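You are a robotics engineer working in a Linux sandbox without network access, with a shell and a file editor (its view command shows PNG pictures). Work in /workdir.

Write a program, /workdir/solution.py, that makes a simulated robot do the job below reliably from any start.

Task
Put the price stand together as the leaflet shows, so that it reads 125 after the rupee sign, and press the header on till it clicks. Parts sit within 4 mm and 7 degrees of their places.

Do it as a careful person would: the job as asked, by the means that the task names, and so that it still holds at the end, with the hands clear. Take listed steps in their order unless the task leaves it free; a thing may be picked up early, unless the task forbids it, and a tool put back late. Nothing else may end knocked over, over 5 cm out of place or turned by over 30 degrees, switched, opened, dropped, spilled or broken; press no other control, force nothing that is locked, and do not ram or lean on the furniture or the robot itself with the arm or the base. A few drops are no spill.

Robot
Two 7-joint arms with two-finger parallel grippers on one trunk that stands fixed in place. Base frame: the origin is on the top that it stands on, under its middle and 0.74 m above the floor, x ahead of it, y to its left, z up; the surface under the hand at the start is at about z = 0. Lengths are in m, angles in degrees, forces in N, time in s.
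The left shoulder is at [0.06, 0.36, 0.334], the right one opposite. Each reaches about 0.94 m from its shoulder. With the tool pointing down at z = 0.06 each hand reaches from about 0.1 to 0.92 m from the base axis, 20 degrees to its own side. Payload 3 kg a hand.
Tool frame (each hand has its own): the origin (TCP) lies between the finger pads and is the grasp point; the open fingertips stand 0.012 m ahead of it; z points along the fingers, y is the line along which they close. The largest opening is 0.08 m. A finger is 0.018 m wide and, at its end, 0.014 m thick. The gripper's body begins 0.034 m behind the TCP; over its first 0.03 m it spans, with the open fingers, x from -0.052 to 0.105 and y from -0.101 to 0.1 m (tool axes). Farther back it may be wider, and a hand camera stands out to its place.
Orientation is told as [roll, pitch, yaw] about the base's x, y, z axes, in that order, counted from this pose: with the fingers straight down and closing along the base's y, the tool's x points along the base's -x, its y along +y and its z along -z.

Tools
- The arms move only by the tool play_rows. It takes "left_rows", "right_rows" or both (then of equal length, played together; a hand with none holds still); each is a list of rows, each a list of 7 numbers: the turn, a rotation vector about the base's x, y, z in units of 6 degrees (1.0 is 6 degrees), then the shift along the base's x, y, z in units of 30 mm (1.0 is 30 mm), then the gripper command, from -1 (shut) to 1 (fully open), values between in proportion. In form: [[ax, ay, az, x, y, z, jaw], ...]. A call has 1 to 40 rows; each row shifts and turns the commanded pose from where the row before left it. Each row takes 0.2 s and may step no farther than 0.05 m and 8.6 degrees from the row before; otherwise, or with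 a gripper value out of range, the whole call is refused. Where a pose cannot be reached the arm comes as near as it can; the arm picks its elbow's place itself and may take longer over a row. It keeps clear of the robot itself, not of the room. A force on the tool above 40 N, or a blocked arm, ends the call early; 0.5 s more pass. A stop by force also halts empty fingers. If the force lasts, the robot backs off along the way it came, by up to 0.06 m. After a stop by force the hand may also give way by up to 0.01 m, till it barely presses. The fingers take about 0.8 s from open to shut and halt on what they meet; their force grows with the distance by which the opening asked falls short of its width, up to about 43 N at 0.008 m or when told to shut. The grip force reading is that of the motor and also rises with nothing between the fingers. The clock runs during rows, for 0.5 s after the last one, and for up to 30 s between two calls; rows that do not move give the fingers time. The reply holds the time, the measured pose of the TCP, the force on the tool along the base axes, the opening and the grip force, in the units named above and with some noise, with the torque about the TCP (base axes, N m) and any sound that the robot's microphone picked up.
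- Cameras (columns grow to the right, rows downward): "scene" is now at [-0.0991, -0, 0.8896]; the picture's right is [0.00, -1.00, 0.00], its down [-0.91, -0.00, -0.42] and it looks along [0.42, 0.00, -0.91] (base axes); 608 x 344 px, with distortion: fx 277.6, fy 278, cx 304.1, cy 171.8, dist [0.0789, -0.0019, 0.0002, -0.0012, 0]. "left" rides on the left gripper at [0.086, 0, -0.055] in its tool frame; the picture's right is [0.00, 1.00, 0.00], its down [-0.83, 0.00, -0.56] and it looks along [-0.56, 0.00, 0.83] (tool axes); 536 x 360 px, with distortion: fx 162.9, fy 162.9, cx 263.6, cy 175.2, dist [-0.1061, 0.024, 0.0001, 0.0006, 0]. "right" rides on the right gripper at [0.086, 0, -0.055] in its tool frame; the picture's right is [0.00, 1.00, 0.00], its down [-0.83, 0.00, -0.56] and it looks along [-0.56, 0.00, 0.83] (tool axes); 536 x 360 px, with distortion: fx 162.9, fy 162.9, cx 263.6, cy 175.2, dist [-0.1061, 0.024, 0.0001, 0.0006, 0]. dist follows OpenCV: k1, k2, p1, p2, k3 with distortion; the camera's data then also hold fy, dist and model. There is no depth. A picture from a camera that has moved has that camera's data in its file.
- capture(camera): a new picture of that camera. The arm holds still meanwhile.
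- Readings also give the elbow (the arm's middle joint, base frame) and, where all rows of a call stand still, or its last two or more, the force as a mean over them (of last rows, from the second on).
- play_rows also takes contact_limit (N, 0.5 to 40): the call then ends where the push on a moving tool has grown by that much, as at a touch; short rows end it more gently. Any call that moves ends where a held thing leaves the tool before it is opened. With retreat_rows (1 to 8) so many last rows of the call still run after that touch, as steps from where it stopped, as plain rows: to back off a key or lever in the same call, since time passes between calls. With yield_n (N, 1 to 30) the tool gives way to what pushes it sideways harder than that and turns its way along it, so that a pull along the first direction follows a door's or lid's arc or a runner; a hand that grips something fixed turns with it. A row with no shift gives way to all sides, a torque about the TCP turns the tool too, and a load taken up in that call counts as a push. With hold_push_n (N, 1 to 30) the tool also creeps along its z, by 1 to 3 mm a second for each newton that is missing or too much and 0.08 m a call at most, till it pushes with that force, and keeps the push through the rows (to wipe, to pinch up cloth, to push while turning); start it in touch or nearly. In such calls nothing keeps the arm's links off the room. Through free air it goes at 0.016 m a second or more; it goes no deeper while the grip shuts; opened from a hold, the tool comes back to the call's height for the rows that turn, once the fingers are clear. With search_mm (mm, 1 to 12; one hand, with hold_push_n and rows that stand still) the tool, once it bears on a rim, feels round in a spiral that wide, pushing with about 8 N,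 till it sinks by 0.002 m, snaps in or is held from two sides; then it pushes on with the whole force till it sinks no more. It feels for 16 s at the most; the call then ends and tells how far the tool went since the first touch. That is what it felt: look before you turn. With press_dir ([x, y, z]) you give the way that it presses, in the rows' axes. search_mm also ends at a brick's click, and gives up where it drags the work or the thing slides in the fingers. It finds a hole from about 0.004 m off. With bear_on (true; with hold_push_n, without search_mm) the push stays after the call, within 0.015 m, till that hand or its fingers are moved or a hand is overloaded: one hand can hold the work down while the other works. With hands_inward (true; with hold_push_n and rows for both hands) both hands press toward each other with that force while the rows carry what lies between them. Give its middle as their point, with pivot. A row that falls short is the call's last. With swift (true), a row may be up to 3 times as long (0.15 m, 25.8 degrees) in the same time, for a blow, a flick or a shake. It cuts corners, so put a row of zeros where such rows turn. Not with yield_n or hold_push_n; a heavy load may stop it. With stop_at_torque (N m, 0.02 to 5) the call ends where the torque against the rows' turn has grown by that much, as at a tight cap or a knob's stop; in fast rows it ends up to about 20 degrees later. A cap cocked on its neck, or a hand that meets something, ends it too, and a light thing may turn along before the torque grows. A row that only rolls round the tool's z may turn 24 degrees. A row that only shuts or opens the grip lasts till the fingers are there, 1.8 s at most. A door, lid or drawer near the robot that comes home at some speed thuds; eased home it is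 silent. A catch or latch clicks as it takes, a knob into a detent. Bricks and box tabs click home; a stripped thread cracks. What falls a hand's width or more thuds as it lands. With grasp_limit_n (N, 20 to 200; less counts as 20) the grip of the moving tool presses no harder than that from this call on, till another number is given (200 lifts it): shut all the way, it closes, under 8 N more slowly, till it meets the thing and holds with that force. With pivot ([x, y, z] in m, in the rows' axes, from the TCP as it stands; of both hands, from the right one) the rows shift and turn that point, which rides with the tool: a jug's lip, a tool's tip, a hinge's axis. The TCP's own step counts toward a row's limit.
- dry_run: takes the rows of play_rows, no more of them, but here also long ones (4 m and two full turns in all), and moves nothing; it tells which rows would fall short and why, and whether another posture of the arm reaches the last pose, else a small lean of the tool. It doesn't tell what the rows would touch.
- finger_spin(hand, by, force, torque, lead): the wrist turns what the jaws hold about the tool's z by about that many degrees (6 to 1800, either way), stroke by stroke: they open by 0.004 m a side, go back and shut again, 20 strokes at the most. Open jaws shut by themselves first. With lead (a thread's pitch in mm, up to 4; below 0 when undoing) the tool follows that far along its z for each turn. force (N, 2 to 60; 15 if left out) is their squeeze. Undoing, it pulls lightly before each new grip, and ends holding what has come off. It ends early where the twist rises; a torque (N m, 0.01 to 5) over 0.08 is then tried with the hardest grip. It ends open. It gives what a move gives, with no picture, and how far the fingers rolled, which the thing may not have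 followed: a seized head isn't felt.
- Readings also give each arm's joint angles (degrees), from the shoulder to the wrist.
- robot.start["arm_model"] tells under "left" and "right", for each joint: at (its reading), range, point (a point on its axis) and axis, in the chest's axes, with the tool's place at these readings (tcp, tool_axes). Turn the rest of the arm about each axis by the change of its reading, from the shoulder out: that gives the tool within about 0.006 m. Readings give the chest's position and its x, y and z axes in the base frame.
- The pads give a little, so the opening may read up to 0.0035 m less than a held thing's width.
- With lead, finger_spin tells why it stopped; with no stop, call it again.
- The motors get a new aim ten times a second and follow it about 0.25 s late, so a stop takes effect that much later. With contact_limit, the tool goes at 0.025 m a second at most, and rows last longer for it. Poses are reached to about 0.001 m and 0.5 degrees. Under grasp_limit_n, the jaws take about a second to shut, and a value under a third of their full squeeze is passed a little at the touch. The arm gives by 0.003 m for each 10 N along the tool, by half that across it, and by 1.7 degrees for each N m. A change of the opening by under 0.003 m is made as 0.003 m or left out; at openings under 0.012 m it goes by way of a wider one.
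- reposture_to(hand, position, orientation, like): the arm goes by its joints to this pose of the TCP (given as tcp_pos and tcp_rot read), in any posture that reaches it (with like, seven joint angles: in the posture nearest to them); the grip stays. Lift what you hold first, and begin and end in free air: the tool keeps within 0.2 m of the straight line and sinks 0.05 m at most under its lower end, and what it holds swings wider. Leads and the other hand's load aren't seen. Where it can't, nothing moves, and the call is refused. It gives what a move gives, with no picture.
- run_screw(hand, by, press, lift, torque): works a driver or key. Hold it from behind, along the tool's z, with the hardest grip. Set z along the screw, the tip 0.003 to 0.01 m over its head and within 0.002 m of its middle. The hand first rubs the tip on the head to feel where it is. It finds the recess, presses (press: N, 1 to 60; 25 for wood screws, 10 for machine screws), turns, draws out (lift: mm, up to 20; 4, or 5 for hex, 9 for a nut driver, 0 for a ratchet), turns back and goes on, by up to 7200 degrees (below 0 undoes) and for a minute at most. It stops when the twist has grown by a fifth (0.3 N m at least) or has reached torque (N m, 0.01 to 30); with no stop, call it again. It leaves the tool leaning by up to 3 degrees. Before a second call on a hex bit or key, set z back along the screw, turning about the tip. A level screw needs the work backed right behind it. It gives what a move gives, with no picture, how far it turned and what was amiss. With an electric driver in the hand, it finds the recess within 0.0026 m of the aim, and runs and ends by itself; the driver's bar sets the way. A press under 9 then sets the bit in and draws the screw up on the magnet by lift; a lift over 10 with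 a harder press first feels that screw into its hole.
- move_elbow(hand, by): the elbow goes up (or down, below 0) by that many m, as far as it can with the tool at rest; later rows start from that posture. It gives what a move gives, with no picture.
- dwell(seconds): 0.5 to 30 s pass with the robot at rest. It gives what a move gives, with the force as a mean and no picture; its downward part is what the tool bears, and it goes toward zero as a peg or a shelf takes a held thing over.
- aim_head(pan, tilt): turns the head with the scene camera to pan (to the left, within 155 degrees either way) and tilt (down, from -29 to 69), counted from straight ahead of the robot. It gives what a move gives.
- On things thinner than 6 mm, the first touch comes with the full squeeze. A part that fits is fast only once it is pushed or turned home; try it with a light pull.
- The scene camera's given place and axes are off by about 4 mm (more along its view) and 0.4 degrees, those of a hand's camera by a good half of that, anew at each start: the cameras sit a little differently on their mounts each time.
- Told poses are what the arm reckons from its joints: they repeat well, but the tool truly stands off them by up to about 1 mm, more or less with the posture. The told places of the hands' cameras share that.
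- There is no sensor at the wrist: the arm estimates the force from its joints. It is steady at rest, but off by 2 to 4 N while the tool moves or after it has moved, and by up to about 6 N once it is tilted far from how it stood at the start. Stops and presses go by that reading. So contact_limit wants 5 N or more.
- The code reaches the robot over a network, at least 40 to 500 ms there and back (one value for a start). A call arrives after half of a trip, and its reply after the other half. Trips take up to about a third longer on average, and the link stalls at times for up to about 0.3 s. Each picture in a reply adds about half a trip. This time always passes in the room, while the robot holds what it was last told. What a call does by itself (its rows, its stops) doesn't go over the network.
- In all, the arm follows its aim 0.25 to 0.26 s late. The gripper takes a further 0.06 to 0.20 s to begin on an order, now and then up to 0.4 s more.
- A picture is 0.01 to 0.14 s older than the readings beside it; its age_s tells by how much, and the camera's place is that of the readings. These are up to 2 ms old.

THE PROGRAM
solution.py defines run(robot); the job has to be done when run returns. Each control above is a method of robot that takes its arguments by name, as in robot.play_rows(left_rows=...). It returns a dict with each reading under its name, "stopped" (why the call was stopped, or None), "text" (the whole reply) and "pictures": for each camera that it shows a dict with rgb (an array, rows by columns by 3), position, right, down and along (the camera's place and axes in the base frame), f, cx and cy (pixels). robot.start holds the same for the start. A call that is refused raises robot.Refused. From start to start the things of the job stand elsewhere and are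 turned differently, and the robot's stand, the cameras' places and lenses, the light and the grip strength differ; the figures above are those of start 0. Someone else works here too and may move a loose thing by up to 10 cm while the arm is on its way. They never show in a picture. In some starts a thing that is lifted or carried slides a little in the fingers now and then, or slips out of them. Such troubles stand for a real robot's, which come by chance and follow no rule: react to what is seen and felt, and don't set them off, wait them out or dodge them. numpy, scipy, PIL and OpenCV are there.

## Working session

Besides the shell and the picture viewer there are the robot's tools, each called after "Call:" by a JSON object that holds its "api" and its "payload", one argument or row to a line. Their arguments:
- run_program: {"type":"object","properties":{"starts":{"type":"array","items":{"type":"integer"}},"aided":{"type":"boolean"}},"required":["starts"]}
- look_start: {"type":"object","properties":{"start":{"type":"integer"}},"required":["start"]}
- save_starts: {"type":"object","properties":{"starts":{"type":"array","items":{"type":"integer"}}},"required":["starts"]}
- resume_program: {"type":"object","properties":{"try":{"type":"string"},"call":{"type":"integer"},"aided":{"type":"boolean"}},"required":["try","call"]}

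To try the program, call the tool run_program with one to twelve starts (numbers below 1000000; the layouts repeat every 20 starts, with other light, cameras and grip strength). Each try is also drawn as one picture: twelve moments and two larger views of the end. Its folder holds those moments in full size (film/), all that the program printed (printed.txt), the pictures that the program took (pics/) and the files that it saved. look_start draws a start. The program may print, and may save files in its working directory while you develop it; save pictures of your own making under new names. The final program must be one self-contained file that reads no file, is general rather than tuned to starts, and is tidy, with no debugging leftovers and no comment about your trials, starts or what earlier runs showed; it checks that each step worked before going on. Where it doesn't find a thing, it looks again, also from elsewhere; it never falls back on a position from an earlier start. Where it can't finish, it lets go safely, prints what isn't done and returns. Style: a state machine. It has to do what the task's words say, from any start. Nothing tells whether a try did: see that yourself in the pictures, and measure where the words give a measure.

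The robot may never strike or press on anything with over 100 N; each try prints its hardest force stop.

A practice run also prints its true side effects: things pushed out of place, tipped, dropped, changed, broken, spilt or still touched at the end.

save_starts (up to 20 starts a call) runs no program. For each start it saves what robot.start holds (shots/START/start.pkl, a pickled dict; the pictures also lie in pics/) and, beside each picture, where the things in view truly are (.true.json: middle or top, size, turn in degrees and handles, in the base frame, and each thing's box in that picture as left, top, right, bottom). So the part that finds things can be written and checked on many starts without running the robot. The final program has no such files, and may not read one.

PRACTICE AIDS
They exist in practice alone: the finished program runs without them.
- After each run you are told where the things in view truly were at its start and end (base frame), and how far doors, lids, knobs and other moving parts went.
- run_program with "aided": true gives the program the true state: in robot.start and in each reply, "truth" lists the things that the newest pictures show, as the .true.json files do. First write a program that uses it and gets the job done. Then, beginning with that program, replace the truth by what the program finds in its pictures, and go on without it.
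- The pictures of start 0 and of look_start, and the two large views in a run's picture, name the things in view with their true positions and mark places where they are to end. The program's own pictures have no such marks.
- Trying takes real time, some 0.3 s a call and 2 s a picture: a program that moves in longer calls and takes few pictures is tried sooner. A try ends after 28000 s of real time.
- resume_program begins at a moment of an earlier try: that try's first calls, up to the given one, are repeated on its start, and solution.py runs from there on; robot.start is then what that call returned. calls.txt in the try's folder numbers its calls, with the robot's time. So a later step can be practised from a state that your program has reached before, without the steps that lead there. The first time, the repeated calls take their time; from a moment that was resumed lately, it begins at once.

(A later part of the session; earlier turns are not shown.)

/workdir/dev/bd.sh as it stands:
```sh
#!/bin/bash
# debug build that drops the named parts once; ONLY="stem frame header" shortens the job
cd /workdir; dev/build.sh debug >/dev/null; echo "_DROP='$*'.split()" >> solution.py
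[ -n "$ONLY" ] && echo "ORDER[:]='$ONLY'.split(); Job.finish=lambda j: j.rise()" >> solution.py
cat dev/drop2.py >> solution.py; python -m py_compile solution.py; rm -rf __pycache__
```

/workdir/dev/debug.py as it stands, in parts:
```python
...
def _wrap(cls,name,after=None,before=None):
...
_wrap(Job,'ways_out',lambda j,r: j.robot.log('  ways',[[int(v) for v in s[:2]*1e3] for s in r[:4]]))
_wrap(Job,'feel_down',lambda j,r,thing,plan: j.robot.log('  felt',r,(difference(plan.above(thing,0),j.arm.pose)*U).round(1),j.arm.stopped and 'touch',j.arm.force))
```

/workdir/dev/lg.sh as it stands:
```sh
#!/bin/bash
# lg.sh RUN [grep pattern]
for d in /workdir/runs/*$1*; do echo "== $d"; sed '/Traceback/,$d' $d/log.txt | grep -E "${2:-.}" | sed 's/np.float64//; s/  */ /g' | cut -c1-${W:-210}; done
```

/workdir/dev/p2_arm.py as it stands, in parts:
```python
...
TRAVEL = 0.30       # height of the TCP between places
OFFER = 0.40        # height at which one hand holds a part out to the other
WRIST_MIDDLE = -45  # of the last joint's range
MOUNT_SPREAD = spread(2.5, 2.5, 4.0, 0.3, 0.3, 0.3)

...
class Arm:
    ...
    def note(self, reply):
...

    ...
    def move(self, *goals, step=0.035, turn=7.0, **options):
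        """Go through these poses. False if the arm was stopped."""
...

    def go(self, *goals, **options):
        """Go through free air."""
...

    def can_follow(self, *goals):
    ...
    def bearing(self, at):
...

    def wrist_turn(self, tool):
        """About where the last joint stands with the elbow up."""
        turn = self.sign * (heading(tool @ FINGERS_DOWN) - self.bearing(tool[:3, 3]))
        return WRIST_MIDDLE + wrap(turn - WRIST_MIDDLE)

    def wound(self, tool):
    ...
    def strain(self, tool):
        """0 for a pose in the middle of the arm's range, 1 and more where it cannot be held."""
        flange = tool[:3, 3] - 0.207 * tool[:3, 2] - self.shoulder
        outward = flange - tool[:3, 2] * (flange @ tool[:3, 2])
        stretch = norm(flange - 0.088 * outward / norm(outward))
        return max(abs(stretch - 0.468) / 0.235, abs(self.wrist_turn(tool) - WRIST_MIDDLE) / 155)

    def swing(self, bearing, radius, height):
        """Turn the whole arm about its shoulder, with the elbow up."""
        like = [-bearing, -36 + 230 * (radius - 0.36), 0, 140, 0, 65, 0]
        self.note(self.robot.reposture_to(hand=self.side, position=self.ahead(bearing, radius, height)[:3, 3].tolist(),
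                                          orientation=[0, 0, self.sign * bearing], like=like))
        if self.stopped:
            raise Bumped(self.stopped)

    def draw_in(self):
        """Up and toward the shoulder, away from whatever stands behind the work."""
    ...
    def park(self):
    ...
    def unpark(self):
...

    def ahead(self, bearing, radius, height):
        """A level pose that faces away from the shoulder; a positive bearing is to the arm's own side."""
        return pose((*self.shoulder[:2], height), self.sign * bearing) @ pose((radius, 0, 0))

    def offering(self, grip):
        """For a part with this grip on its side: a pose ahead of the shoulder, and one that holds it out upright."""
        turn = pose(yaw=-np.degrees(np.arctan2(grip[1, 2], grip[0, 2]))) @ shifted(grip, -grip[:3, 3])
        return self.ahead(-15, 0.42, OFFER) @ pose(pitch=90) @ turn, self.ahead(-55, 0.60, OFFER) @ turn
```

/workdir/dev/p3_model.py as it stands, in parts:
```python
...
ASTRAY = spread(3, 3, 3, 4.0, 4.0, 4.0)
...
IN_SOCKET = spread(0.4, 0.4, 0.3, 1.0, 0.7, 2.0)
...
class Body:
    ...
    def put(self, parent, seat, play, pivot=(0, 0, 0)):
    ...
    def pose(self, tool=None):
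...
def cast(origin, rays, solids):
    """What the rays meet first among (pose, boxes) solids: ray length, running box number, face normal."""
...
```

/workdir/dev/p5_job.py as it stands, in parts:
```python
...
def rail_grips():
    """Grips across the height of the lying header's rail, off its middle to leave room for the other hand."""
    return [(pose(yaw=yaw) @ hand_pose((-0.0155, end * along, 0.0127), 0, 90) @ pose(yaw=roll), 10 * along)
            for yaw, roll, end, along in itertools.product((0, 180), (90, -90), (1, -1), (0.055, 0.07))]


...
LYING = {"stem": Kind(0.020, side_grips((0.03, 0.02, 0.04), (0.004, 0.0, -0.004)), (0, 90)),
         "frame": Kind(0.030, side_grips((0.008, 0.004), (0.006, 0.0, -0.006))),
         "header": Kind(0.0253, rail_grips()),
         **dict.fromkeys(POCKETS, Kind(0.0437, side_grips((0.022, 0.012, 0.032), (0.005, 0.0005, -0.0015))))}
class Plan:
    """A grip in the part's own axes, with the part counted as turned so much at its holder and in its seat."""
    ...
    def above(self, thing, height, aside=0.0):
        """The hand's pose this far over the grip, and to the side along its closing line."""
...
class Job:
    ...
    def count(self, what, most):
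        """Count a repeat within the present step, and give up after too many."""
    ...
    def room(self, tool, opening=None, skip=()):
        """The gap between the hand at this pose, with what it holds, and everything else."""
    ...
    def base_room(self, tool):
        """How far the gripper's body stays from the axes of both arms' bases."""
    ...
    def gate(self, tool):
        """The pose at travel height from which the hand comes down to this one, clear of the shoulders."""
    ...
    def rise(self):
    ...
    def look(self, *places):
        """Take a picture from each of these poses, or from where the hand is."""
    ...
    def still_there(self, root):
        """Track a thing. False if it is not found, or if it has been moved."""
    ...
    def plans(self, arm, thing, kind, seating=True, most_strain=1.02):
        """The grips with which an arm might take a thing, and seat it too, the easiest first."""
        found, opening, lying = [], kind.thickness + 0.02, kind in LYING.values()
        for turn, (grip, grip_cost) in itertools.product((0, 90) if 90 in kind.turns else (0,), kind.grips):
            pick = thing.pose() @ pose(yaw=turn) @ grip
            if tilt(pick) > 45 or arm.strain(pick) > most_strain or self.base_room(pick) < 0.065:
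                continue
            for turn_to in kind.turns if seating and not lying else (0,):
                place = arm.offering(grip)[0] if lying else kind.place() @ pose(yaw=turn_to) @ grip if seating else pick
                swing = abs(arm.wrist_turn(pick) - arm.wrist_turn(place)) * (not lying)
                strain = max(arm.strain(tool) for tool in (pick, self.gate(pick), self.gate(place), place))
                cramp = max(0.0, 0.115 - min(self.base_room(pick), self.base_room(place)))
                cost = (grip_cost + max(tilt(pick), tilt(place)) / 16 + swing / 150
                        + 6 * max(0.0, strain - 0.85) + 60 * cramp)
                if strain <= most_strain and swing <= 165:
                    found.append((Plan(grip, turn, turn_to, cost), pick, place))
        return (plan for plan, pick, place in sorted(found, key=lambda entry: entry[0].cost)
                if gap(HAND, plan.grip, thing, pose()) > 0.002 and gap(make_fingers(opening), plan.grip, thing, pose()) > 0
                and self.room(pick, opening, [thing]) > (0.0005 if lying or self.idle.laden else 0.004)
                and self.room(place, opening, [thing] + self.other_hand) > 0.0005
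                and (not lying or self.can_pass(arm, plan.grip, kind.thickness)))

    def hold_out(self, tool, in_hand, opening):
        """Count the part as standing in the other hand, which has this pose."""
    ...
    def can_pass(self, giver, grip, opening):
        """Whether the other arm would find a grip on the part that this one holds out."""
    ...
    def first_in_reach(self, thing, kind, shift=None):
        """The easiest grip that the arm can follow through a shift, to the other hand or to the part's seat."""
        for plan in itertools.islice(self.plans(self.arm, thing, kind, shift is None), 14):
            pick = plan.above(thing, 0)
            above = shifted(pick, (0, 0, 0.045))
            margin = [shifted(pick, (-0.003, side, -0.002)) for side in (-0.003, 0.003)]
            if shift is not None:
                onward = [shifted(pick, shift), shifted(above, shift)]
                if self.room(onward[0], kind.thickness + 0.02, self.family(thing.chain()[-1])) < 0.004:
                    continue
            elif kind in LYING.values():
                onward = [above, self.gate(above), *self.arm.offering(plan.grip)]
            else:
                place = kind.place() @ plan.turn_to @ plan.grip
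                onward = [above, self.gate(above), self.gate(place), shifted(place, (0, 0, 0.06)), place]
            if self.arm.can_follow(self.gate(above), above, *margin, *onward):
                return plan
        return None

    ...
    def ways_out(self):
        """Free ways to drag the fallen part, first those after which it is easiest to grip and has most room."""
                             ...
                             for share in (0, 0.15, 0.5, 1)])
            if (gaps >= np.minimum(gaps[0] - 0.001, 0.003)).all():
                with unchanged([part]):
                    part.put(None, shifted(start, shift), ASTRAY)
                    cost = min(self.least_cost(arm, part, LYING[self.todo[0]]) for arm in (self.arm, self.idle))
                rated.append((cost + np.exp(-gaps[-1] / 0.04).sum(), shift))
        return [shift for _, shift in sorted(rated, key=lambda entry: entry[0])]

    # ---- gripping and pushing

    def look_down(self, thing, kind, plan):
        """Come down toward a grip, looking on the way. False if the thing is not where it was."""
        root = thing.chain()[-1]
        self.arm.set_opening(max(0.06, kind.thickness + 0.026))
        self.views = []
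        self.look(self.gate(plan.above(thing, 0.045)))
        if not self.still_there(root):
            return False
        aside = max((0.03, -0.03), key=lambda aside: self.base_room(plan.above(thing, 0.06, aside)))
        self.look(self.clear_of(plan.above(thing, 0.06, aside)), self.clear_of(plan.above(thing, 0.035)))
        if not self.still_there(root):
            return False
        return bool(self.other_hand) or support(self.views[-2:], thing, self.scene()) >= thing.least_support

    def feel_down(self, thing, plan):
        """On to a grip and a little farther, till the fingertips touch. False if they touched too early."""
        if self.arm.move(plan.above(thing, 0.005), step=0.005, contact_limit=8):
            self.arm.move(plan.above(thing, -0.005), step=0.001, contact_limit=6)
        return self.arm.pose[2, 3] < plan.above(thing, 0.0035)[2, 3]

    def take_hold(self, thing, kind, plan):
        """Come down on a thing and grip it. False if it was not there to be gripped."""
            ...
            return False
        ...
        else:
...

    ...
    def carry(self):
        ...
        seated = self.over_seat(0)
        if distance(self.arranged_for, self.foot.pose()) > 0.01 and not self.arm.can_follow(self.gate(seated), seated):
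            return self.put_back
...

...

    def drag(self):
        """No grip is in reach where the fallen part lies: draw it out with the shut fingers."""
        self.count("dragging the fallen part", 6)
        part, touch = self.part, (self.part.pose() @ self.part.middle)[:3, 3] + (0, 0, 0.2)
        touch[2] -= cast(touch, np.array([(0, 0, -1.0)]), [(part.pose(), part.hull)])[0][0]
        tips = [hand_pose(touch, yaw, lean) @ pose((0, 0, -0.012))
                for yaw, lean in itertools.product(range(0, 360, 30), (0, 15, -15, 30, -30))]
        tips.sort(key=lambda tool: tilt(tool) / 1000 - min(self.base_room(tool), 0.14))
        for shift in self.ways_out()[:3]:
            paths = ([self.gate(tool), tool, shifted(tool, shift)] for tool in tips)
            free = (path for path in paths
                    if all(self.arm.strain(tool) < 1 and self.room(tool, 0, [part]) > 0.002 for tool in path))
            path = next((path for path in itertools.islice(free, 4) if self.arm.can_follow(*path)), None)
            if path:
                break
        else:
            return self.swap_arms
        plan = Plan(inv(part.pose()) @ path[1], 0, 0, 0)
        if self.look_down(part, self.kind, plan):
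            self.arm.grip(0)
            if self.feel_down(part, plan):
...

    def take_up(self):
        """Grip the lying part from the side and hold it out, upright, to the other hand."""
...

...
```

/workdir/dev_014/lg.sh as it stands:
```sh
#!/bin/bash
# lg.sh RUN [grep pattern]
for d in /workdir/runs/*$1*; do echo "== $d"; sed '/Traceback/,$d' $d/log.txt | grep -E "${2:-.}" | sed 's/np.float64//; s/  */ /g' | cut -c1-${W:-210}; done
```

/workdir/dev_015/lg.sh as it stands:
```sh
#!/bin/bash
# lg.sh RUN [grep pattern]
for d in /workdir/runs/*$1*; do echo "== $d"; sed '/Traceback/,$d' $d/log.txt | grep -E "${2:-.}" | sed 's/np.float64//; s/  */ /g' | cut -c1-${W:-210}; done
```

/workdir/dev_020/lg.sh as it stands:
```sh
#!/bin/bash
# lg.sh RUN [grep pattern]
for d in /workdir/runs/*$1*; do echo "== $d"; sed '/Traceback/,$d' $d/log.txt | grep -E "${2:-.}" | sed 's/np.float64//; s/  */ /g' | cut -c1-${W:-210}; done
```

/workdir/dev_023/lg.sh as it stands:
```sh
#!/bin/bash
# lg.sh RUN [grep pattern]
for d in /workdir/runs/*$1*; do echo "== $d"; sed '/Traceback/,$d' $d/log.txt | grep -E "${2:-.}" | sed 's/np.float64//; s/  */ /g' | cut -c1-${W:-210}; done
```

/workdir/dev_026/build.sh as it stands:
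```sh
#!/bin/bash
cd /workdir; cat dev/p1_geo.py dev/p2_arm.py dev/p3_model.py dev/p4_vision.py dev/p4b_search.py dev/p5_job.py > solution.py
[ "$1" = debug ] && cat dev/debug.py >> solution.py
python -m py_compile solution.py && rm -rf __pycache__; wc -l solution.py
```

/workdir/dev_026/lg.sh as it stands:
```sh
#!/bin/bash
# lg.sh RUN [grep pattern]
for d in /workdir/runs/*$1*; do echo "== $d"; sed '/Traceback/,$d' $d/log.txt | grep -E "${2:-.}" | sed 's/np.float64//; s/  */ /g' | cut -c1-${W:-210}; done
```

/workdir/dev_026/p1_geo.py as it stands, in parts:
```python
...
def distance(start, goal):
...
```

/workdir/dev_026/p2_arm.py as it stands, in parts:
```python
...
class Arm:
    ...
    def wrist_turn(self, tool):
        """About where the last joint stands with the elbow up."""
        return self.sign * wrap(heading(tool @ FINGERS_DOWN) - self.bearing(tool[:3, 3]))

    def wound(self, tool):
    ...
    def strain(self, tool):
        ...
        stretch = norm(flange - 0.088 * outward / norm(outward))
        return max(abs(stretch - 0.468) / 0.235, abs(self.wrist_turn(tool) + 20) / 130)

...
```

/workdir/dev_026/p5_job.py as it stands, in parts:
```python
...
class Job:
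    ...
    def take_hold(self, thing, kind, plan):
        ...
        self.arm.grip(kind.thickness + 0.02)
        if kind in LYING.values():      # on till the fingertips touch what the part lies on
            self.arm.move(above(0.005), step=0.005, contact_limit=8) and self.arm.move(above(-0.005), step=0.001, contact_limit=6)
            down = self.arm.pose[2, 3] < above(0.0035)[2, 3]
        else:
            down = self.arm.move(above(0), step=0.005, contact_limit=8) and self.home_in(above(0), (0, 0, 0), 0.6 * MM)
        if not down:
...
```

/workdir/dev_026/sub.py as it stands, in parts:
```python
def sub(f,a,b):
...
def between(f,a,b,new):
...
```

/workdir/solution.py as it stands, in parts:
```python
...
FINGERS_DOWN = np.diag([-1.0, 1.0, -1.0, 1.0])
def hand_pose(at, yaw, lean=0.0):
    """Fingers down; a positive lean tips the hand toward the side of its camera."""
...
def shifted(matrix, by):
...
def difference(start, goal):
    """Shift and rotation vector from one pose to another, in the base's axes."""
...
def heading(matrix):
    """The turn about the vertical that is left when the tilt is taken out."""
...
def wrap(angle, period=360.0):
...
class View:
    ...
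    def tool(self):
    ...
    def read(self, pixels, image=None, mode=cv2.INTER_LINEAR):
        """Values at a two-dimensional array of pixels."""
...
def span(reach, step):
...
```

```bash
cd /workdir && cat > /tmp/e2.py <<'E'
exec(open('/workdir/dev/sub.py').read())
A='p2_arm.py'; J='p5_job.py'; M='p3_model.py'; D='debug.py'
sub(A,'OFFER = 0.40 ','OFFER = 0.37 ')
sub(A,'''        turn = self.sign * (heading(tool @ FINGERS_DOWN) - self.bearing(tool[:3, 3]))
        return WRIST_MIDDLE + wrap(turn - WRIST_MIDDLE)
''','''        return self.sign * wrap(heading(tool @ FINGERS_DOWN) - self.bearing(tool[:3, 3]))
''')
sub(A,'abs(self.wrist_turn(tool) - WRIST_MIDDLE) / 155)','abs(self.wrist_turn(tool) + 20) / 130)')
sub(A,'WRIST_MIDDLE = -45  # of the last joint\'s range\n','')
between(A,'    def ahead(',None,'''    def offering(self, grip):
        """For a part with this grip on its side: a pose ahead of the shoulder, and one that holds it out."""
        turn = pose(yaw=-np.degrees(np.arctan2(grip[1, 2], grip[0, 2]))) @ shifted(grip, -grip[:3, 3])
        across, slant = (60, 35) if abs(grip[2, 1]) > 0.5 else (90, 0)      # the wrist cannot roll all round
        return (pose((0.42, 0.36 * self.sign, OFFER), -across * self.sign, 90) @ turn,
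                pose((0.40, 0.04 * self.sign, OFFER), -across * self.sign, slant) @ turn)


''')
sub(A,'''        like = [-bearing, -36 + 230 * (radius - 0.36), 0, 140, 0, 65, 0]
        self.note(self.robot.reposture_to(hand=self.side, position=self.ahead(bearing, radius, height)[:3, 3].tolist(),
                                          orientation=[0, 0, self.sign * bearing], like=like))
''','''        at = carry(pose((*self.shoulder[:2], height), self.sign * bearing), (radius, 0, 0))
        like = [-bearing, -36 + 230 * (radius - 0.36), 0, 140, 0, 65, 0]
        self.note(self.robot.reposture_to(hand=self.side, position=at.tolist(),
                                          orientation=[0, 0, self.sign * bearing], like=like))
''')
sub(A,'"""Turn the whole arm about its shoulder, with the elbow up."""','"""Turn the whole arm about its shoulder, with the elbow up; a positive bearing is to its own side."""')
sub(J,'''                strain = max(arm.strain(tool) for tool in (pick, self.gate(pick), self.gate(place), place))
''','''                stops = [pick] if lying else [pick, place]
                strain = max(max(arm.strain(tool), arm.strain(self.gate(tool))) for tool in stops)
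''')
sub(J,'''        self.look(self.gate(plan.above(thing, 0.045)))
        if not self.still_there(root):''','''        self.look(self.gate(plan.above(thing, 0.045)))
        if root in self.roots and not self.still_there(root):''')
between(J,'    def feel_down(','    def take_hold','')
sub(J,'''        if kind in LYING.values():
            down = self.feel_down(thing, plan)
''','''        if kind in LYING.values():      # on till the fingertips touch what the part lies on
            if self.arm.move(plan.above(thing, 0.005), step=0.005, contact_limit=8):
                self.arm.move(plan.above(thing, -0.005), step=0.001, contact_limit=6)
            down = self.arm.pose[2, 3] < goal[2, 3] + 0.0035
''')
between(J,'    def drag(self','    def take_up','''    def drag(self):
        """No grip is in reach where the fallen part lies: press the shut fingers on it and draw it out."""
        self.count("dragging the fallen part", 6)
        part = self.part
        paths = itertools.islice(self.ways_to_drag(), 30)
        path = next((path for path in paths if self.arm.can_follow(self.gate(path[0]), *path)), None)
        if path is None:
            return self.swap_arms
        plan, shift = Plan(inv(part.pose()) @ path[0], 0, 0, 0), difference(*path)[:3]
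        if self.look_down(part, self.kind, plan):
            self.arm.grip(0)
            self.arm.move(plan.above(part, 0.015), step=0.005, contact_limit=8)
            if not self.arm.move(plan.above(part, -0.005), step=0.001, contact_limit=6):
                self.arm.move(shifted(self.arm.pose, shift), step=0.003, contact_limit=12)
                part.put(None, shifted(part.pose(), shift), ASTRAY)
                self.counts.pop((len(self.todo), "finding the part"), None)
            self.arm.go(shifted(self.arm.pose, (0, 0, 0.04)), step=0.01)
        return self.search

''')
sub(J,'''    # ---- gripping and pushing
''','''    def ways_to_drag(self):
        """Start and end poses for shut fingers on top of the fallen part, first those well clear of the arms."""
        touch = (self.part.pose() @ self.part.middle)[:3, 3] + (0, 0, 0.2)
        touch[2] -= cast(touch, np.array([(0, 0, -1.0)]), [(self.part.pose(), self.part.hull)])[0][0]
        rated = []
        for (rank, shift), yaw, lean in itertools.product(enumerate(self.ways_out()[:3]), range(0, 360, 30), span(30, 15)):
            start = hand_pose(touch, yaw, lean) @ pose((0, 0, -0.012))
            path = start, shifted(start, shift)
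            if all(self.arm.strain(tool) < 0.95 for tool in path):
                free = min(self.base_room(tool @ pose((0, 0, -back))) for tool in path for back in (0, 0.12))
                rated.append((0.02 * rank + abs(lean) / 2000 - min(free, 0.14), path))
        return (path for _, path in sorted(rated, key=lambda entry: entry[0])
                if all(self.room(tool, 0, [self.part]) > 0.002 for tool in path))

    # ---- gripping and pushing
''')
s=open('/workdir/dev/debug.py').read(); s=s[:s.index("_wrap(Job,'feel_down'")]; open('/workdir/dev/debug.py','w').write(s)
E
python /tmp/e2.py && dev/build.sh debug && cat >> solution.py <<'E'
def _exp(j):
    j.arm.park(); L=j.robot.log
    for _ in range(2):
        j.arm,j.idle=j.idle,j.arm
        for name,picks in (('header',[(0,90,1),(0,-90,1),(180,90,-1),(180,-90,-1)]),('frame',[(0,0,0),(180,180,0),(0,0,24),(0,180,-24),(180,0,-24),(0,180,24)])):
            j.todo=[name]
            if name=='header':
                for n in('stem','frame'): j.parts[n].put(j.kinds[n].carrier,j.kinds[n].seat,IN_SOCKET)
            for yaw,roll,e in picks:
                grip=pose(yaw=yaw)@(hand_pose((-0.0155,e*0.055,0.0127),0,90) if name=='header' else hand_pose((-0.006,0,0.008),0,90+e))@pose(yaw=roll)
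                g=j.arm; g.unpark(); g.grip(0.028); ready,out=g.offering(grip); g.go(ready); g.go(out)
                q=j.robot.calls[-1][2][g.side+'_joint angles']
                L('OFFER',g.side,name,yaw,roll,e,np.round(q),(difference(out,g.pose)*U).round(),j.can_pass(g,grip,0.028))
                j.hold_out(g.pose,inv(grip),0.028); j.arm,j.idle=j.idle,g; g.laden=True; j.arm.unpark(); j.rise()
                j.first_in_reach(j.part,j.kind); g.laden=False
                j.arm.park(); j.arm,j.idle,j.other_hand=g,j.arm,[]; j.part.put(None,None,ASTRAY); g.go(ready); g.draw_in(); g.swing(0,0.36,0.38)
        j.arm.park()
Job.choose=_exp
E
```

```text
1873 solution.py
```

Call:
{"api": "run_program", "payload": {
  "starts": [164],
  "aided": true
}}

```text
start 164: the program ran to its end; ended at 786 s after 326 calls; force stops 0; side effects: none; picture: runs/028_start164/film.png
truly, at the start (base frame, m): price stand foot middle [0.302, 0.027, 0.023], turned -63.0 degrees; square stem middle [0.263, 0.298, 0.049], turned -87.0 degrees; price frame middle [0.396, 0.305, 0.057], turned -87.0 degrees; rupee sign tile middle [0.29, -0.205, 0.043], turned -90.0 degrees; figure one tile middle [0.36, -0.269, 0.065], turned -90.0 degrees; figure two tile middle [0.36, -0.141, 0.065], turned -90.0 degrees; figure five tile middle [0.29, -0.141, 0.043], turned -90.0 degrees; offer header middle [0.321, 0.301, 0.053], turned -87.0 degrees; price stand leaflet middle [0.559, 0.112, 0.133], turned -94.0 degrees; figure three tile middle [0.36, -0.205, 0.065], turned -90.0 degrees; tile holder middle [0.325, -0.205, 0.02], turned -90.0 degrees; figure seven tile middle [0.29, -0.269, 0.043], turned -90.0 degrees; parts holder middle [0.331, 0.301, 0.017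], turned -87.0 degrees
truly, at the end (base frame, m): price stand foot middle [0.302, 0.027, 0.023], turned -63.0 degrees; square stem middle [0.263, 0.298, 0.049], turned -87.0 degrees; price frame middle [0.396, 0.305, 0.057], turned -87.0 degrees; rupee sign tile middle [0.29, -0.205, 0.043], turned -90.0 degrees; figure one tile middle [0.36, -0.269, 0.065], turned -90.0 degrees; figure two tile middle [0.36, -0.141, 0.065], turned -90.0 degrees; figure five tile middle [0.29, -0.141, 0.043], turned -90.0 degrees; offer header middle [0.321, 0.301, 0.053], turned -87.0 degrees; rakhi packet middle [0.015, -0.675, 0.009], turned -87.0 degrees
```

```bash
cd /workdir && W=170 dev/lg.sh 028_start164 'OFFER|plan|dry|!!|REF'; grep -A12 Traceback runs/028_start164/log.txt
```

```text
== /workdir/runs/028_start164
 23 53.9 OFFER right header 0 90 1 [ 33. -29. 16. 153. 94. 15. -6.] [-1. 1. 0. -0. -0. -0.] True
 27 61.8 dry (row 19: the arm would meet the other arm; short by 0.017 m and 4.0 degrees; no clear post
 28 61.8 dry (row 19: the arm would meet the other arm; short by 0.018 m and 5.0 degrees; no clear post
 29 61.8 dry (row 19: the arm would meet the other arm; short by 0.017 m and 4.0 degrees; no clear post
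 30 61.8 dry (row 19: the arm would meet the other arm; short by 0.017 m and 4.0 degrees; no clear post
 31 61.8 dry (row 19: the arm would meet the other arm; short by 0.017 m and 4.0 degrees; no clear post
 31 61.8 plan l header None
 41 89.8 OFFER right header 0 -90 1 [ 79. -34. -34. 164. 19. -8. -130.] [ 0. 0. 1. -0. 0. -0.] True
 45 97.9 plan l header c2.8 [ 0. -20. 50.] y-90 l0 0>0
 55 124.5 OFFER right header 180 90 -1 [ 33. -29. 16. 153. 94. 16. -6.] [-1. 1. 0. -0. -0. 0.] True
 59 132.4 plan l header c2.9 [ 0. -20. 50.] y90 l0 0>180
 69 159.8 OFFER right header 180 -90 -1 [ 79. -34. -35. 164. 15. -9. -126.] [-0. -1. -0. -0. -0. -0.] True
 73 167.8 plan l header c2.9 [ 0. -20. 50.] y90 l0 0>180
 83 196.8 OFFER right frame 0 0 0 [ 72. -26. -47. 154. 99. 58. -142.] [1. 1. 0. 0. 0. 0.] True
 87 204.9 plan l frame c0.4 [ 0. 0. 68.] y-90 l0 0>0
 97 231.7 OFFER right frame 180 180 0 [ 9. -19. 12. 155. 108. 78. 42.] [ 0. -1. 0. -0. -0. -0.] False
101 239.5 dry (row 34: the arm would meet the other arm; short by 0.045 m and 0.0 degrees; no clear post
101 239.5 plan l frame None
111 266.6 OFFER right frame 0 0 24 [ 104. -38. -84. 154. 102. 70. -162.] [ 1. 0. 0. 0. 0. -0.] True
115 274.6 plan l frame c0.4 [ 0. 0. 68.] y-90 l0 0>0
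125 302.9 OFFER right frame 0 180 -24 [ 2. -27. 24. 151. 91. 64. 61.] [1. 1. 0. 0. 0. 0.] False
128 310.9 plan l frame None
138 338.2 OFFER right frame 180 0 -24 [ 56. -27. -23. 152. 79. 43. -116.] [-1. -0. 0. -0. 1. -0.] False
141 346.1 plan l frame None
151 372.9 OFFER right frame 0 180 24 [ 13. -4. 5. 156. 118. 103. 28.] [ 1. -1. 0. -0. -0. -1.] True
155 381.2 plan l frame c0.4 [ 0. 0. 68.] y-90 l0 0>0
171 427.6 OFFER left header 0 90 1 [ 80. -34. -35. 164. 18. -9. -129.] [-0. -0. 0. 0. 0. 0.] True
175 435.4 dry (row 28: the arm would meet the other arm; short by 0.028 m and 0.0 degrees; no clear post
176 435.4 plan r header c3.3 [ 0. -20. 50.] y90 l8 0>0
186 462.9 OFFER left header 0 -90 1 [ 42. -28. 8. 153. 92. 12. -6.] [-0. -1. 0. -0. 0. -0.] True
190 470.9 dry (row 21: the arm would meet the other arm; short by 0.004 m and 7.0 degrees; no clear post
191 470.9 dry (row 22: the arm would meet the other arm; short by 0.025 m and 0.0 degrees; no clear post
192 470.9 dry (row 28: the arm would meet the other arm; short by 0.025 m and 0.0 degrees; no clear post
193 470.9 dry (row 24: the arm would meet the other arm; short by 0.008 m and 0.0 degrees; no clear post
194 470.9 plan r header c3.8 [ 0. -40. 50.] y90 l8 0>0
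204 500.6 OFFER left header 180 90 -1 [ 81. -34. -36. 164. 18. -9. -130.] [ 0. -0. -1. -0. 0. -0.] True
208 508.6 dry (row 29: the arm would meet the other arm; short by 0.01 m and 0.0 degrees; no clear postu
209 508.6 dry (row 27: the arm would meet the other arm; short by 0.042 m and 0.0 degrees; no clear post
210 508.6 dry (row 25: the arm would meet the other arm; short by 0.026 m and 0.0 degrees; no clear post
211 508.6 dry (row 25: the arm would meet the other arm; short by 0.041 m and 0.0 degrees; no clear post
212 508.6 dry (row 24: the arm would meet the other arm; short by 0.008 m and 0.0 degrees; no clear post
212 508.6 plan r header None
222 537.2 OFFER left header 180 -90 -1 [ 40. -28. 9. 153. 92. 12. -6.] [-0. -0. -1. 0. -0. 0.] True
226 545.2 dry (row 20: the arm would meet the other arm; short by 0.007 m and 3.0 degrees; no clear post
227 545.2 dry (row 20: the arm would meet the other arm; short by 0.011 m and 5.0 degrees; no clear post
228 545.2 dry (row 20: the arm would meet the other arm; short by 0.014 m and 6.0 degrees; no clear post
229 545.2 dry (row 20: the arm would meet the other arm; short by 0.018 m and 8.0 degrees; no clear post
230 545.2 dry (row 20: the arm would meet the other arm; short by 0.019 m and 9.0 degrees; no clear post
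230 545.2 plan r header None
240 573.6 OFFER left frame 0 0 0 [ 70. -26. -46. 154. 100. 58. -142.] [ 0. -0. 0. -0. 0. 0.] True
244 581.4 plan r frame c0.7 [ 0. 0. 68.] y90 l0 0>0
254 608.6 OFFER left frame 180 180 0 [ 11. -18. 10. 155. 107. 78. 42.] [-1. 0. -0. 0. -0. -0.] False
258 617.5 plan r frame c3.0 [ 0. 48. 68.] y90 l-24 0>0
268 644.6 OFFER left frame 0 0 24 [ 105. -46. -85. 153. 98. 63. -163.] [-1. -1. 0. 0. 0. 0.] True
272 652.5 dry (row 31: the arm would meet the other arm; short by 0.03 m and 0.0 degrees; no clear postu
273 652.5 plan r frame c1.2 [ 0. 0. 68.] y90 l8 0>0
283 680.1 OFFER left frame 0 180 -24 [ 5. -26. 21. 151. 91. 63. 61.] [ 1. 1. 1. -0. -0. -0.] False
286 687.9 plan r frame None
296 714.6 OFFER left frame 180 0 -24 [ 57. -27. -24. 151. 80. 42. -118.] [ 1. -0. -0. -0. 0. 0.] False
299 722.4 plan r frame None
309 748.8 OFFER left frame 0 180 24 [ 15. -4. 4. 156. 118. 103. 27.] [-0. 1. 1. 0. -0. 0.] True
313 756.8 dry (row 31: the arm would meet the other arm; short by 0.032 m and 0.0 degrees; no clear post
314 756.8 dry (row 30: the arm would meet the other arm; short by 0.017 m and 0.0 degrees; no clear post
315 756.8 plan r frame c1.3 [ 0. 0. 68.] y90 l8 0>0
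```

```bash
cd /workdir && cat > /tmp/e3.py <<'E'
exec(open('/workdir/dev/sub.py').read())
A='p2_arm.py'; J='p5_job.py'; M='p3_model.py'; D='debug.py'
sub(J,'''            elif kind in LYING.values():
                onward = [above, self.gate(above), *self.arm.offering(plan.grip)]
''','''            elif kind in LYING.values():
                onward = [above, self.gate(above), *self.arm.offering(plan.grip)]
            elif self.other_hand:
                onward = [above]
''')
sub(J,"if distance(self.arranged_for, self.foot.pose()) > 0.01 and not self.arm.can_follow(self.gate(seated), seated):","if not self.arm.can_follow(self.gate(seated), seated):")
sub(J,"@ pose(yaw=roll), 10 * along)","@ pose(yaw=roll), 4.25 - 50 * along)")
sub(J,"(1, -1), (0.055, 0.07))]","(1, -1), (0.085, 0.07))]")
E
python /tmp/e3.py && ONLY="stem frame header" dev/bd.sh stem frame header
```

```text
(no output)
```

Call:
{"api": "run_program", "payload": {
  "starts": [140,152,164,177],
  "aided": true
}}

```text
start 140: the program ran to its end; ended at 329 s after 206 calls; force stops 0; side effects: none; picture: runs/029_start140/film.png
truly, at the start (base frame, m): price stand foot middle [0.293, 0.029, 0.023], turned -23.0 degrees; square stem middle [0.213, 0.269, 0.049], turned -83.0 degrees; price frame middle [0.345, 0.285, 0.057], turned -83.0 degrees; rupee sign tile middle [0.235, -0.211, 0.043], turned -102.0 degrees; figure one tile middle [0.289, -0.289, 0.065], turned -102.0 degrees; figure two tile middle [0.317, -0.164, 0.065], turned -102.0 degrees; figure five tile middle [0.249, -0.149, 0.043], turned -102.0 degrees; offer header middle [0.271, 0.276, 0.053], turned -83.0 degrees; price stand leaflet middle [0.502, 0.03, 0.133], turned -90.0 degrees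; parts holder middle [0.281, 0.277, 0.017], turned -83.0 degrees; figure three tile middle [0.303, -0.226, 0.065], turned -102.0 degrees
truly, at the end (base frame, m): price stand foot middle [0.293, 0.029, 0.023], turned -23.0 degrees; square stem middle [0.17, 0.285, 0.023], turned -173.0 degrees; price frame middle [0.345, 0.284, 0.057], turned -83.0 degrees; rupee sign tile middle [0.235, -0.211, 0.043], turned -102.0 degrees; figure one tile middle [0.289, -0.289, 0.065], turned -102.0 degrees; figure two tile middle [0.317, -0.164, 0.065], turned -102.0 degrees; figure five tile middle [0.249, -0.149, 0.043], turned -102.0 degrees; offer header middle [0.271, 0.276, 0.053], turned -83.0 degrees; figure three tile middle [0.303, -0.226, 0.065], turned -102.0 degrees; price stand leaflet middle [0.502, 0.03, 0.133], turned -90.0 degrees; tile holder middle [0.269, -0.219, 0.02], turned -102.0 degrees; figure seven tile middle [0.221, -0.274, 0.043], turned -102.0 degrees; rakhi packet middle [-0.035, -0.675, 0.009], turned -87.0 degrees
Not done: stem, frame, header (changing hands did not succeed)

start 152: the program ran to its end; ended at 780 s after 518 calls; force stops 0; side effects: none; picture: runs/029_start152/film.png
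truly, at the start (base frame, m): price stand foot middle [0.229, 0.008, 0.023], turned 51.0 degrees; square stem middle [0.21, 0.254, 0.049], turned -84.0 degrees; price frame middle [0.343, 0.267, 0.057], turned -84.0 degrees; rupee sign tile middle [0.245, -0.206, 0.043], turned -93.0 degrees; figure one tile middle [0.312, -0.273, 0.065], turned -93.0 degrees; figure two tile middle [0.318, -0.146, 0.065], turned -93.0 degrees; figure five tile middle [0.248, -0.142, 0.043], turned -93.0 degrees; offer header middle [0.268, 0.259, 0.053], turned -84.0 degrees; figure three tile middle [0.315, -0.21, 0.065], turned -93.0 degrees; price stand leaflet middle [0.514, -0.014, 0.133], turned -90.0 degrees; tile holder middle [0.28, -0.208, 0.02], turned -93.0 degrees; figure seven tile middle [0.242, -0.27, 0.043], turned -93.0 degrees; parts holder middle [0.278, 0.26, 0.017], turned -84.0 degrees
truly, at the end (base frame, m): price stand foot middle [0.229, 0.008, 0.023], turned 51.0 degrees; square stem middle [0.229, 0.007, 0.057], turned 141.0 degrees; price frame middle [0.229, 0.007, 0.118], turned -130.0 degrees; rupee sign tile middle [0.245, -0.206, 0.043], turned -93.0 degrees; figure one tile middle [0.312, -0.273, 0.065], turned -93.0 degrees; figure two tile middle [0.318, -0.146, 0.065], turned -93.0 degrees; figure five tile middle [0.248, -0.142, 0.043], turned -93.0 degrees; offer header middle [0.315, 0.263, 0.031], turned -85.0 degrees; parts holder middle [0.28, 0.263, 0.017], turned -85.0 degrees; price stand leaflet middle [0.516, -0.015, 0.133], turned -90.0 degrees; figure three tile middle [0.315, -0.21, 0.065], turned -93.0 degrees
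Not done: header (taking up the fallen part did not succeed)

start 164: the program ran to its end; ended at 530 s after 292 calls; force stops 0; side effects: stand header was dropped, not set down; stand frame was dropped, not set down; picture: runs/029_start164/film.png
truly, at the start (base frame, m): price stand foot middle [0.302, 0.027, 0.023], turned -63.0 degrees; square stem middle [0.263, 0.298, 0.049], turned -87.0 degrees; price frame middle [0.396, 0.305, 0.057], turned -87.0 degrees; rupee sign tile middle [0.29, -0.205, 0.043], turned -90.0 degrees; figure one tile middle [0.36, -0.269, 0.065], turned -90.0 degrees; figure two tile middle [0.36, -0.141, 0.065], turned -90.0 degrees; figure five tile middle [0.29, -0.141, 0.043], turned -90.0 degrees; offer header middle [0.321, 0.301, 0.053], turned -87.0 degrees; price stand leaflet middle [0.559, 0.112, 0.133], turned -94.0 degrees; figure three tile middle [0.36, -0.205, 0.065], turned -90.0 degrees; tile holder middle [0.325, -0.205, 0.02], turned -90.0 degrees; figure seven tile middle [0.29, -0.269, 0.043], turned -90.0 degrees; parts holder middle [0.331, 0.301, 0.017], turned -87.0 degrees
truly, at the end (base frame, m): price stand foot middle [0.305, 0.029, 0.023], turned -62.0 degrees; square stem middle [0.305, 0.028, 0.057], turned -153.0 degrees; price frame middle [0.305, 0.029, 0.118], turned -63.0 degrees; rupee sign tile middle [0.29, -0.205, 0.043], turned -90.0 degrees; figure one tile middle [0.36, -0.269, 0.065], turned -90.0 degrees; figure two tile middle [0.36, -0.141, 0.065], turned -90.0 degrees; figure five tile middle [0.29, -0.141, 0.043], turned -90.0 degrees; offer header middle [0.305, 0.029, 0.192], turned -62.0 degrees; figure three tile middle [0.36, -0.205, 0.065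], turned -90.0 degrees; tile holder middle [0.325, -0.205, 0.02], turned -90.0 degrees; price stand leaflet middle [0.559, 0.112, 0.133], turned -94.0 degrees; figure seven tile middle [0.29, -0.269, 0.043], turned -90.0 degrees; parts holder middle [0.33, 0.301, 0.017], turned -87.0 degrees

start 177: the program ran to its end; ended at 429 s after 299 calls; force stops 0; side effects: stand header was dropped, not set down; stand frame was dropped, not set down; picture: runs/029_start177/film.png
truly, at the start (base frame, m): price stand foot middle [0.286, 0.063, 0.023], turned -165.0 degrees; square stem middle [0.26, 0.311, 0.049], turned -95.0 degrees; price frame middle [0.393, 0.299, 0.057], turned -95.0 degrees; rupee sign tile middle [0.264, -0.159, 0.043], turned -98.0 degrees; figure one tile middle [0.324, -0.232, 0.065], turned -98.0 degrees; figure two tile middle [0.342, -0.105, 0.065], turned -98.0 degrees; figure five tile middle [0.273, -0.095, 0.043], turned -98.0 degrees; offer header middle [0.318, 0.305, 0.053], turned -95.0 degrees; figure three tile middle [0.333, -0.169, 0.065], turned -98.0 degrees; price stand leaflet middle [0.583, 0.134, 0.133], turned -98.0 degrees; tile holder middle [0.299, -0.164, 0.02], turned -98.0 degrees; figure seven tile middle [0.255, -0.222, 0.043], turned -98.0 degrees; parts holder middle [0.328, 0.304, 0.017], turned -95.0 degrees
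truly, at the end (base frame, m): price stand foot middle [0.286, 0.063, 0.023], turned -165.0 degrees; square stem middle [0.286, 0.063, 0.057], turned -75.0 degrees; price frame middle [0.286, 0.063, 0.118], turned -76.0 degrees; rupee sign tile middle [0.264, -0.159, 0.043], turned -98.0 degrees; figure one tile middle [0.324, -0.232, 0.065], turned -98.0 degrees; figure two tile middle [0.342, -0.105, 0.065], turned -98.0 degrees; figure five tile middle [0.273, -0.095, 0.043], turned -98.0 degrees; offer header middle [0.286, 0.063, 0.192], turned -76.0 degrees; figure three tile middle [0.333, -0.169, 0.065], turned -98.0 degrees; tile holder middle [0.299, -0.164, 0.02], turned -98.0 degrees; figure seven tile middle [0.255, -0.222, 0.043], turned -98.0 degrees; parts holder middle [0.328, 0.304, 0.017], turned -95.0 degrees; price stand leaflet middle [0.588, 0.133, 0.133], turned -99.0 degrees
```

```bash
cd /workdir && for s in 164 177; do W=170 dev/lg.sh 029_start$s 'DROP|LOST|DRAG|TAKE|LAY|found|plan|hold |!!|ways|noted|PRESS|RELEASE|CHECK|seen check' | awk '/DROP/{f=1} f' ; done; W=170 dev/lg.sh 026_start160 'LOST|thud'; W=170 dev/lg.sh 029_start152 'LOST|thud'; cat runs/029_start164/printed.txt
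```

```text
 49 98.9 DROP stem
 49 98.9 LOST ['stem'] r h=131.5 F=[ 0.7 -1.6 -2.7] w=79.9 
 70 125.4 found q0.89 [224.6 293. 23.3] tilt 109 up0 truth ([0.225, 0.293, 0.024], 110)
 71 125.4 plan r stem c1.9 [12. -0. 30.] y180 l82 0>0
 71 125.4 TAKE_UP ['stem'] r 
 81 147.1 hold True [ 0.6 0.3 -4.7 -0.2 -0.4 -0.1] w19.4
 88 169.8 TAKE_OVER ['stem'] l 
 89 169.8 plan l stem c0.2 [ 0. 0. 73.] y90 l0 0>-90
100 187.8 hold True [ 0.2 -0.5 1.5 0.1 0. 0.2] w20.2
108 206.1 noted [ 2.7 0.2 -1. -0.1 1.5 0. ] T[-1.5 0. 1.2]/-0.3/t3 s0.87
125 248.5 PRESS ['stem'] l h=0.8 F=[-5.4 2.9 5.1] w=20.2 
126 250.6 RELEASE ['stem'] l h=0.8 F=[-0.3 2. -1.1] w=20.2 
128 254.2 CHECK ['stem'] l h=40.4 F=[0.8 1. 1.2] w=36.0 
132 258.0 seen check stem 0.85 z 14.2
134 261.2 plan l frame c0.8 [ 0. 0. 68.] y-90 l0 0>0
145 278.9 noted [-0.1 0.1 -0. 0. -0. 0.2] T[-1.2 -0.4 -0.1]/-0.4/t0 s0.91
148 285.7 !! play_rows {} heard: thud
148 285.7 DROP frame
148 285.7 LOST ['frame'] l h=80.5 F=[ 0.2 1.6 -1.9] w=79.9 
163 311.6 found q0.90 [395.2 361.8 56.5] tilt 0 up0 truth ([0.396, 0.362, 0.057], 0)
164 311.6 plan l frame c1.0 [ 0. 0. 68.] y-90 l0 0>0
173 335.2 hold True [-0. -0.3 -0.1 -0. 0.1 -0. ] w14.0
174 335.2 noted [-0.1 0.1 -0.5 0.1 -0.1 0.2] T[-0.8 0.5 -0. ]/0.0/t0 s0.91
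189 363.3 PRESS ['frame'] l h=0.3 F=[ 1. 0.9 -0.4] w=14.0 
190 365.8 RELEASE ['frame'] l h=0.2 F=[ 1.7 0.3 -1.2] w=14.0 
192 369.4 CHECK ['frame'] l h=40.3 F=[0. 1.1 0.1] w=29.9 
196 373.3 seen check frame 0.93 z 64.8
213 407.5 plan r header c0.3 [ 0. 0. 50.] y90 l0 0>0
223 423.9 noted [ 0.1 -0.3 0.1 0.2 -0. -0. ] T[ 0.9 -1. 0.4]/0.1/t0 s0.76
226 430.4 !! play_rows {} heard: thud
226 430.4 DROP header
226 430.4 LOST ['header'] r h=-4.4 F=[-0.2 0.2 -1.8] w=79.9 
248 460.2 plan r header c0.3 [ 0. 0. 50.] y90 l0 0>0
263 482.6 noted [ 0.5 -0.1 0. 0. -0. -0. ] T[ 0.5 -0.5 0.5]/-0.1/t0 s0.71
284 515.7 PRESS ['header'] r h=0.3 F=[-0.8 -1.8 -0.8] w=4.0 
285 519.5 !! play_rows {'contact_limit': 25} STOP heard: snap | stopped in row 14 (right hand): touch
285 519.5 RELEASE ['header'] r h=-0.8 F=[-0.7 -1.2 -0.4] w=4.0 
287 522.8 CHECK ['header'] r h=39.7 F=[-2.5 -0.4 -1.8] w=20.2 
291 526.5 seen check header 0.97 z 78.0
 50 79.8 DROP stem
 50 79.8 LOST ['stem'] r h=88.4 F=[ 1.6 0. -0.8] w=79.6 
 71 104.3 found q0.78 [260.1 310.9 47.5] tilt 0 up0 truth ([0.26, 0.31, 0.049], 0)
 72 104.3 plan r stem c0.3 [ 0. 0. 73.] y90 l0 90>90
 82 119.4 noted [-0.6 0.5 -0.1 -0.2 0. 0.1] T[-0.4 0.2 -0.7]/-0.2/t0 s0.76
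107 149.8 !! play_rows {'hold_push_n': 10, 'search_mm': 3, 'press_dir': [0, 0, -1]} STOP the right tool went since the first touch: [-0.0001, -0.0012, -0.0299] | stopped 
107 149.8 PRESS ['stem'] r h=0.3 F=[0.4 0.7 0.8] w=19.9 
108 151.9 RELEASE ['stem'] r h=0.3 F=[ 1.2 -1. 0.5] w=19.9 
110 154.4 CHECK ['stem'] r h=40.5 F=[1.1 0.3 0.1] w=35.9 
114 157.4 seen check stem 0.91 z 14.2
116 159.9 plan r frame c0.3 [ 0. 0. 68.] y90 l0 0>0
126 172.7 noted [ 0.5 0.1 -0.1 -0. 0. -0. ] T[ 0.4 -0.2 -0.3]/-0.3/t0 s0.86
129 177.7 DROP frame
129 177.7 LOST ['frame'] r h=39.5 F=[ 1.7 0.1 -0.6] w=80.0 
150 199.4 found q0.95 [476.1 291.1 11.8] tilt 96 up1 truth ([0.476, 0.291, 0.012], 98)
151 199.4 plan r frame c1.4 [-6. 0. 8.] y0 l90 0>0
151 199.4 TAKE_UP ['frame'] r 
161 230.8 hold True [ 0.1 0.6 -5. -0.4 -0.2 0. ] w30.0
168 251.5 TAKE_OVER ['frame'] l 
169 251.5 plan l frame c0.5 [ 0. 0. 68.] y-90 l0 0>0
179 268.9 hold True [ 0.2 -0.2 0.5 -0.2 0. -0.1] w14.0
187 284.8 noted [ 0.2 0.2 -0.2 -0.1 0.3 -0.1] T[0.2 0.1 0.1]/0.2/t1 s0.92
206 308.0 PRESS ['frame'] l h=-0.3 F=[3.4 0.3 0.5] w=14.0 
207 310.4 RELEASE ['frame'] l h=-0.3 F=[3.2 0.2 2.4] w=14.0 
209 313.0 CHECK ['frame'] l h=39.5 F=[ 0.8 -1.6 0.6] w=30.0 
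213 315.5 seen check frame 0.94 z 64.8
230 344.5 plan r header c0.2 [ 0. 0. 50.] y90 l0 0>0
240 357.0 noted [ 0.7 0.2 0. -0.1 -0. 0.2] T[-0.3 0.2 -0.5]/-0.1/t0 s0.84
243 361.8 !! play_rows {} heard: thud
243 361.8 DROP header
243 361.8 LOST ['header'] r h=-11.0 F=[ 0. -0.3 -0.8] w=80.0 
265 383.8 plan r header c0.2 [ 0. 0. 50.] y90 l0 0>0
277 398.6 noted [ 0.5 0.1 -0. 0. -0. 0.1] T[-0.3 -0.2 -0.2]/-0.3/t0 s0.80
291 417.7 PRESS ['header'] r h=1.8 F=[-0.1 0.1 0.5] w=3.9 
292 421.1 !! play_rows {'contact_limit': 25} STOP heard: snap | stopped in row 14 (right hand): touch
292 421.1 RELEASE ['header'] r h=0.6 F=[-1.3 0.4 2.1] w=3.9 
294 424.0 CHECK ['header'] r h=40.2 F=[-0.1 -0.7 -0.1] w=19.9 
298 426.9 seen check header 0.97 z 78.0
== /workdir/runs/026_start160
 50 83.5 !! play_rows {} heard: thud
 50 83.5 LOST ['stem'] r h=122.0 F=[ 1.3 1.1 -2.8] w=80.0 
 85 130.5 LOST ['stem'] r h=18.0 F=[-0.5 -1.2 -2.5] w=0.0 
157 222.9 !! play_rows {} heard: thud
157 222.9 LOST ['frame'] r h=40.3 F=[-1.3 -0.3 -3.3] w=80.0 
283 428.2 LOST ['1'] l h=-8.9 F=[-2.2 0.9 -1.3] w=79.9 
495 742.9 !! play_rows {} heard: thud
495 742.9 LOST ['header'] r h=-40.4 F=[-0.5 1.2 -2.3] w=80.0 
== /workdir/runs/029_start152
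 49 80.4 LOST ['stem'] r h=73.8 F=[1. 2. 0.3] w=79.8 
204 295.5 LOST ['frame'] r h=21.4 F=[ 1.3 0. -0.3] w=80.2 
313 485.5 !! play_rows {} heard: thud
313 485.5 LOST ['header'] r h=-12.5 F=[-0.5 0.4 -0.6] w=80.2 
```

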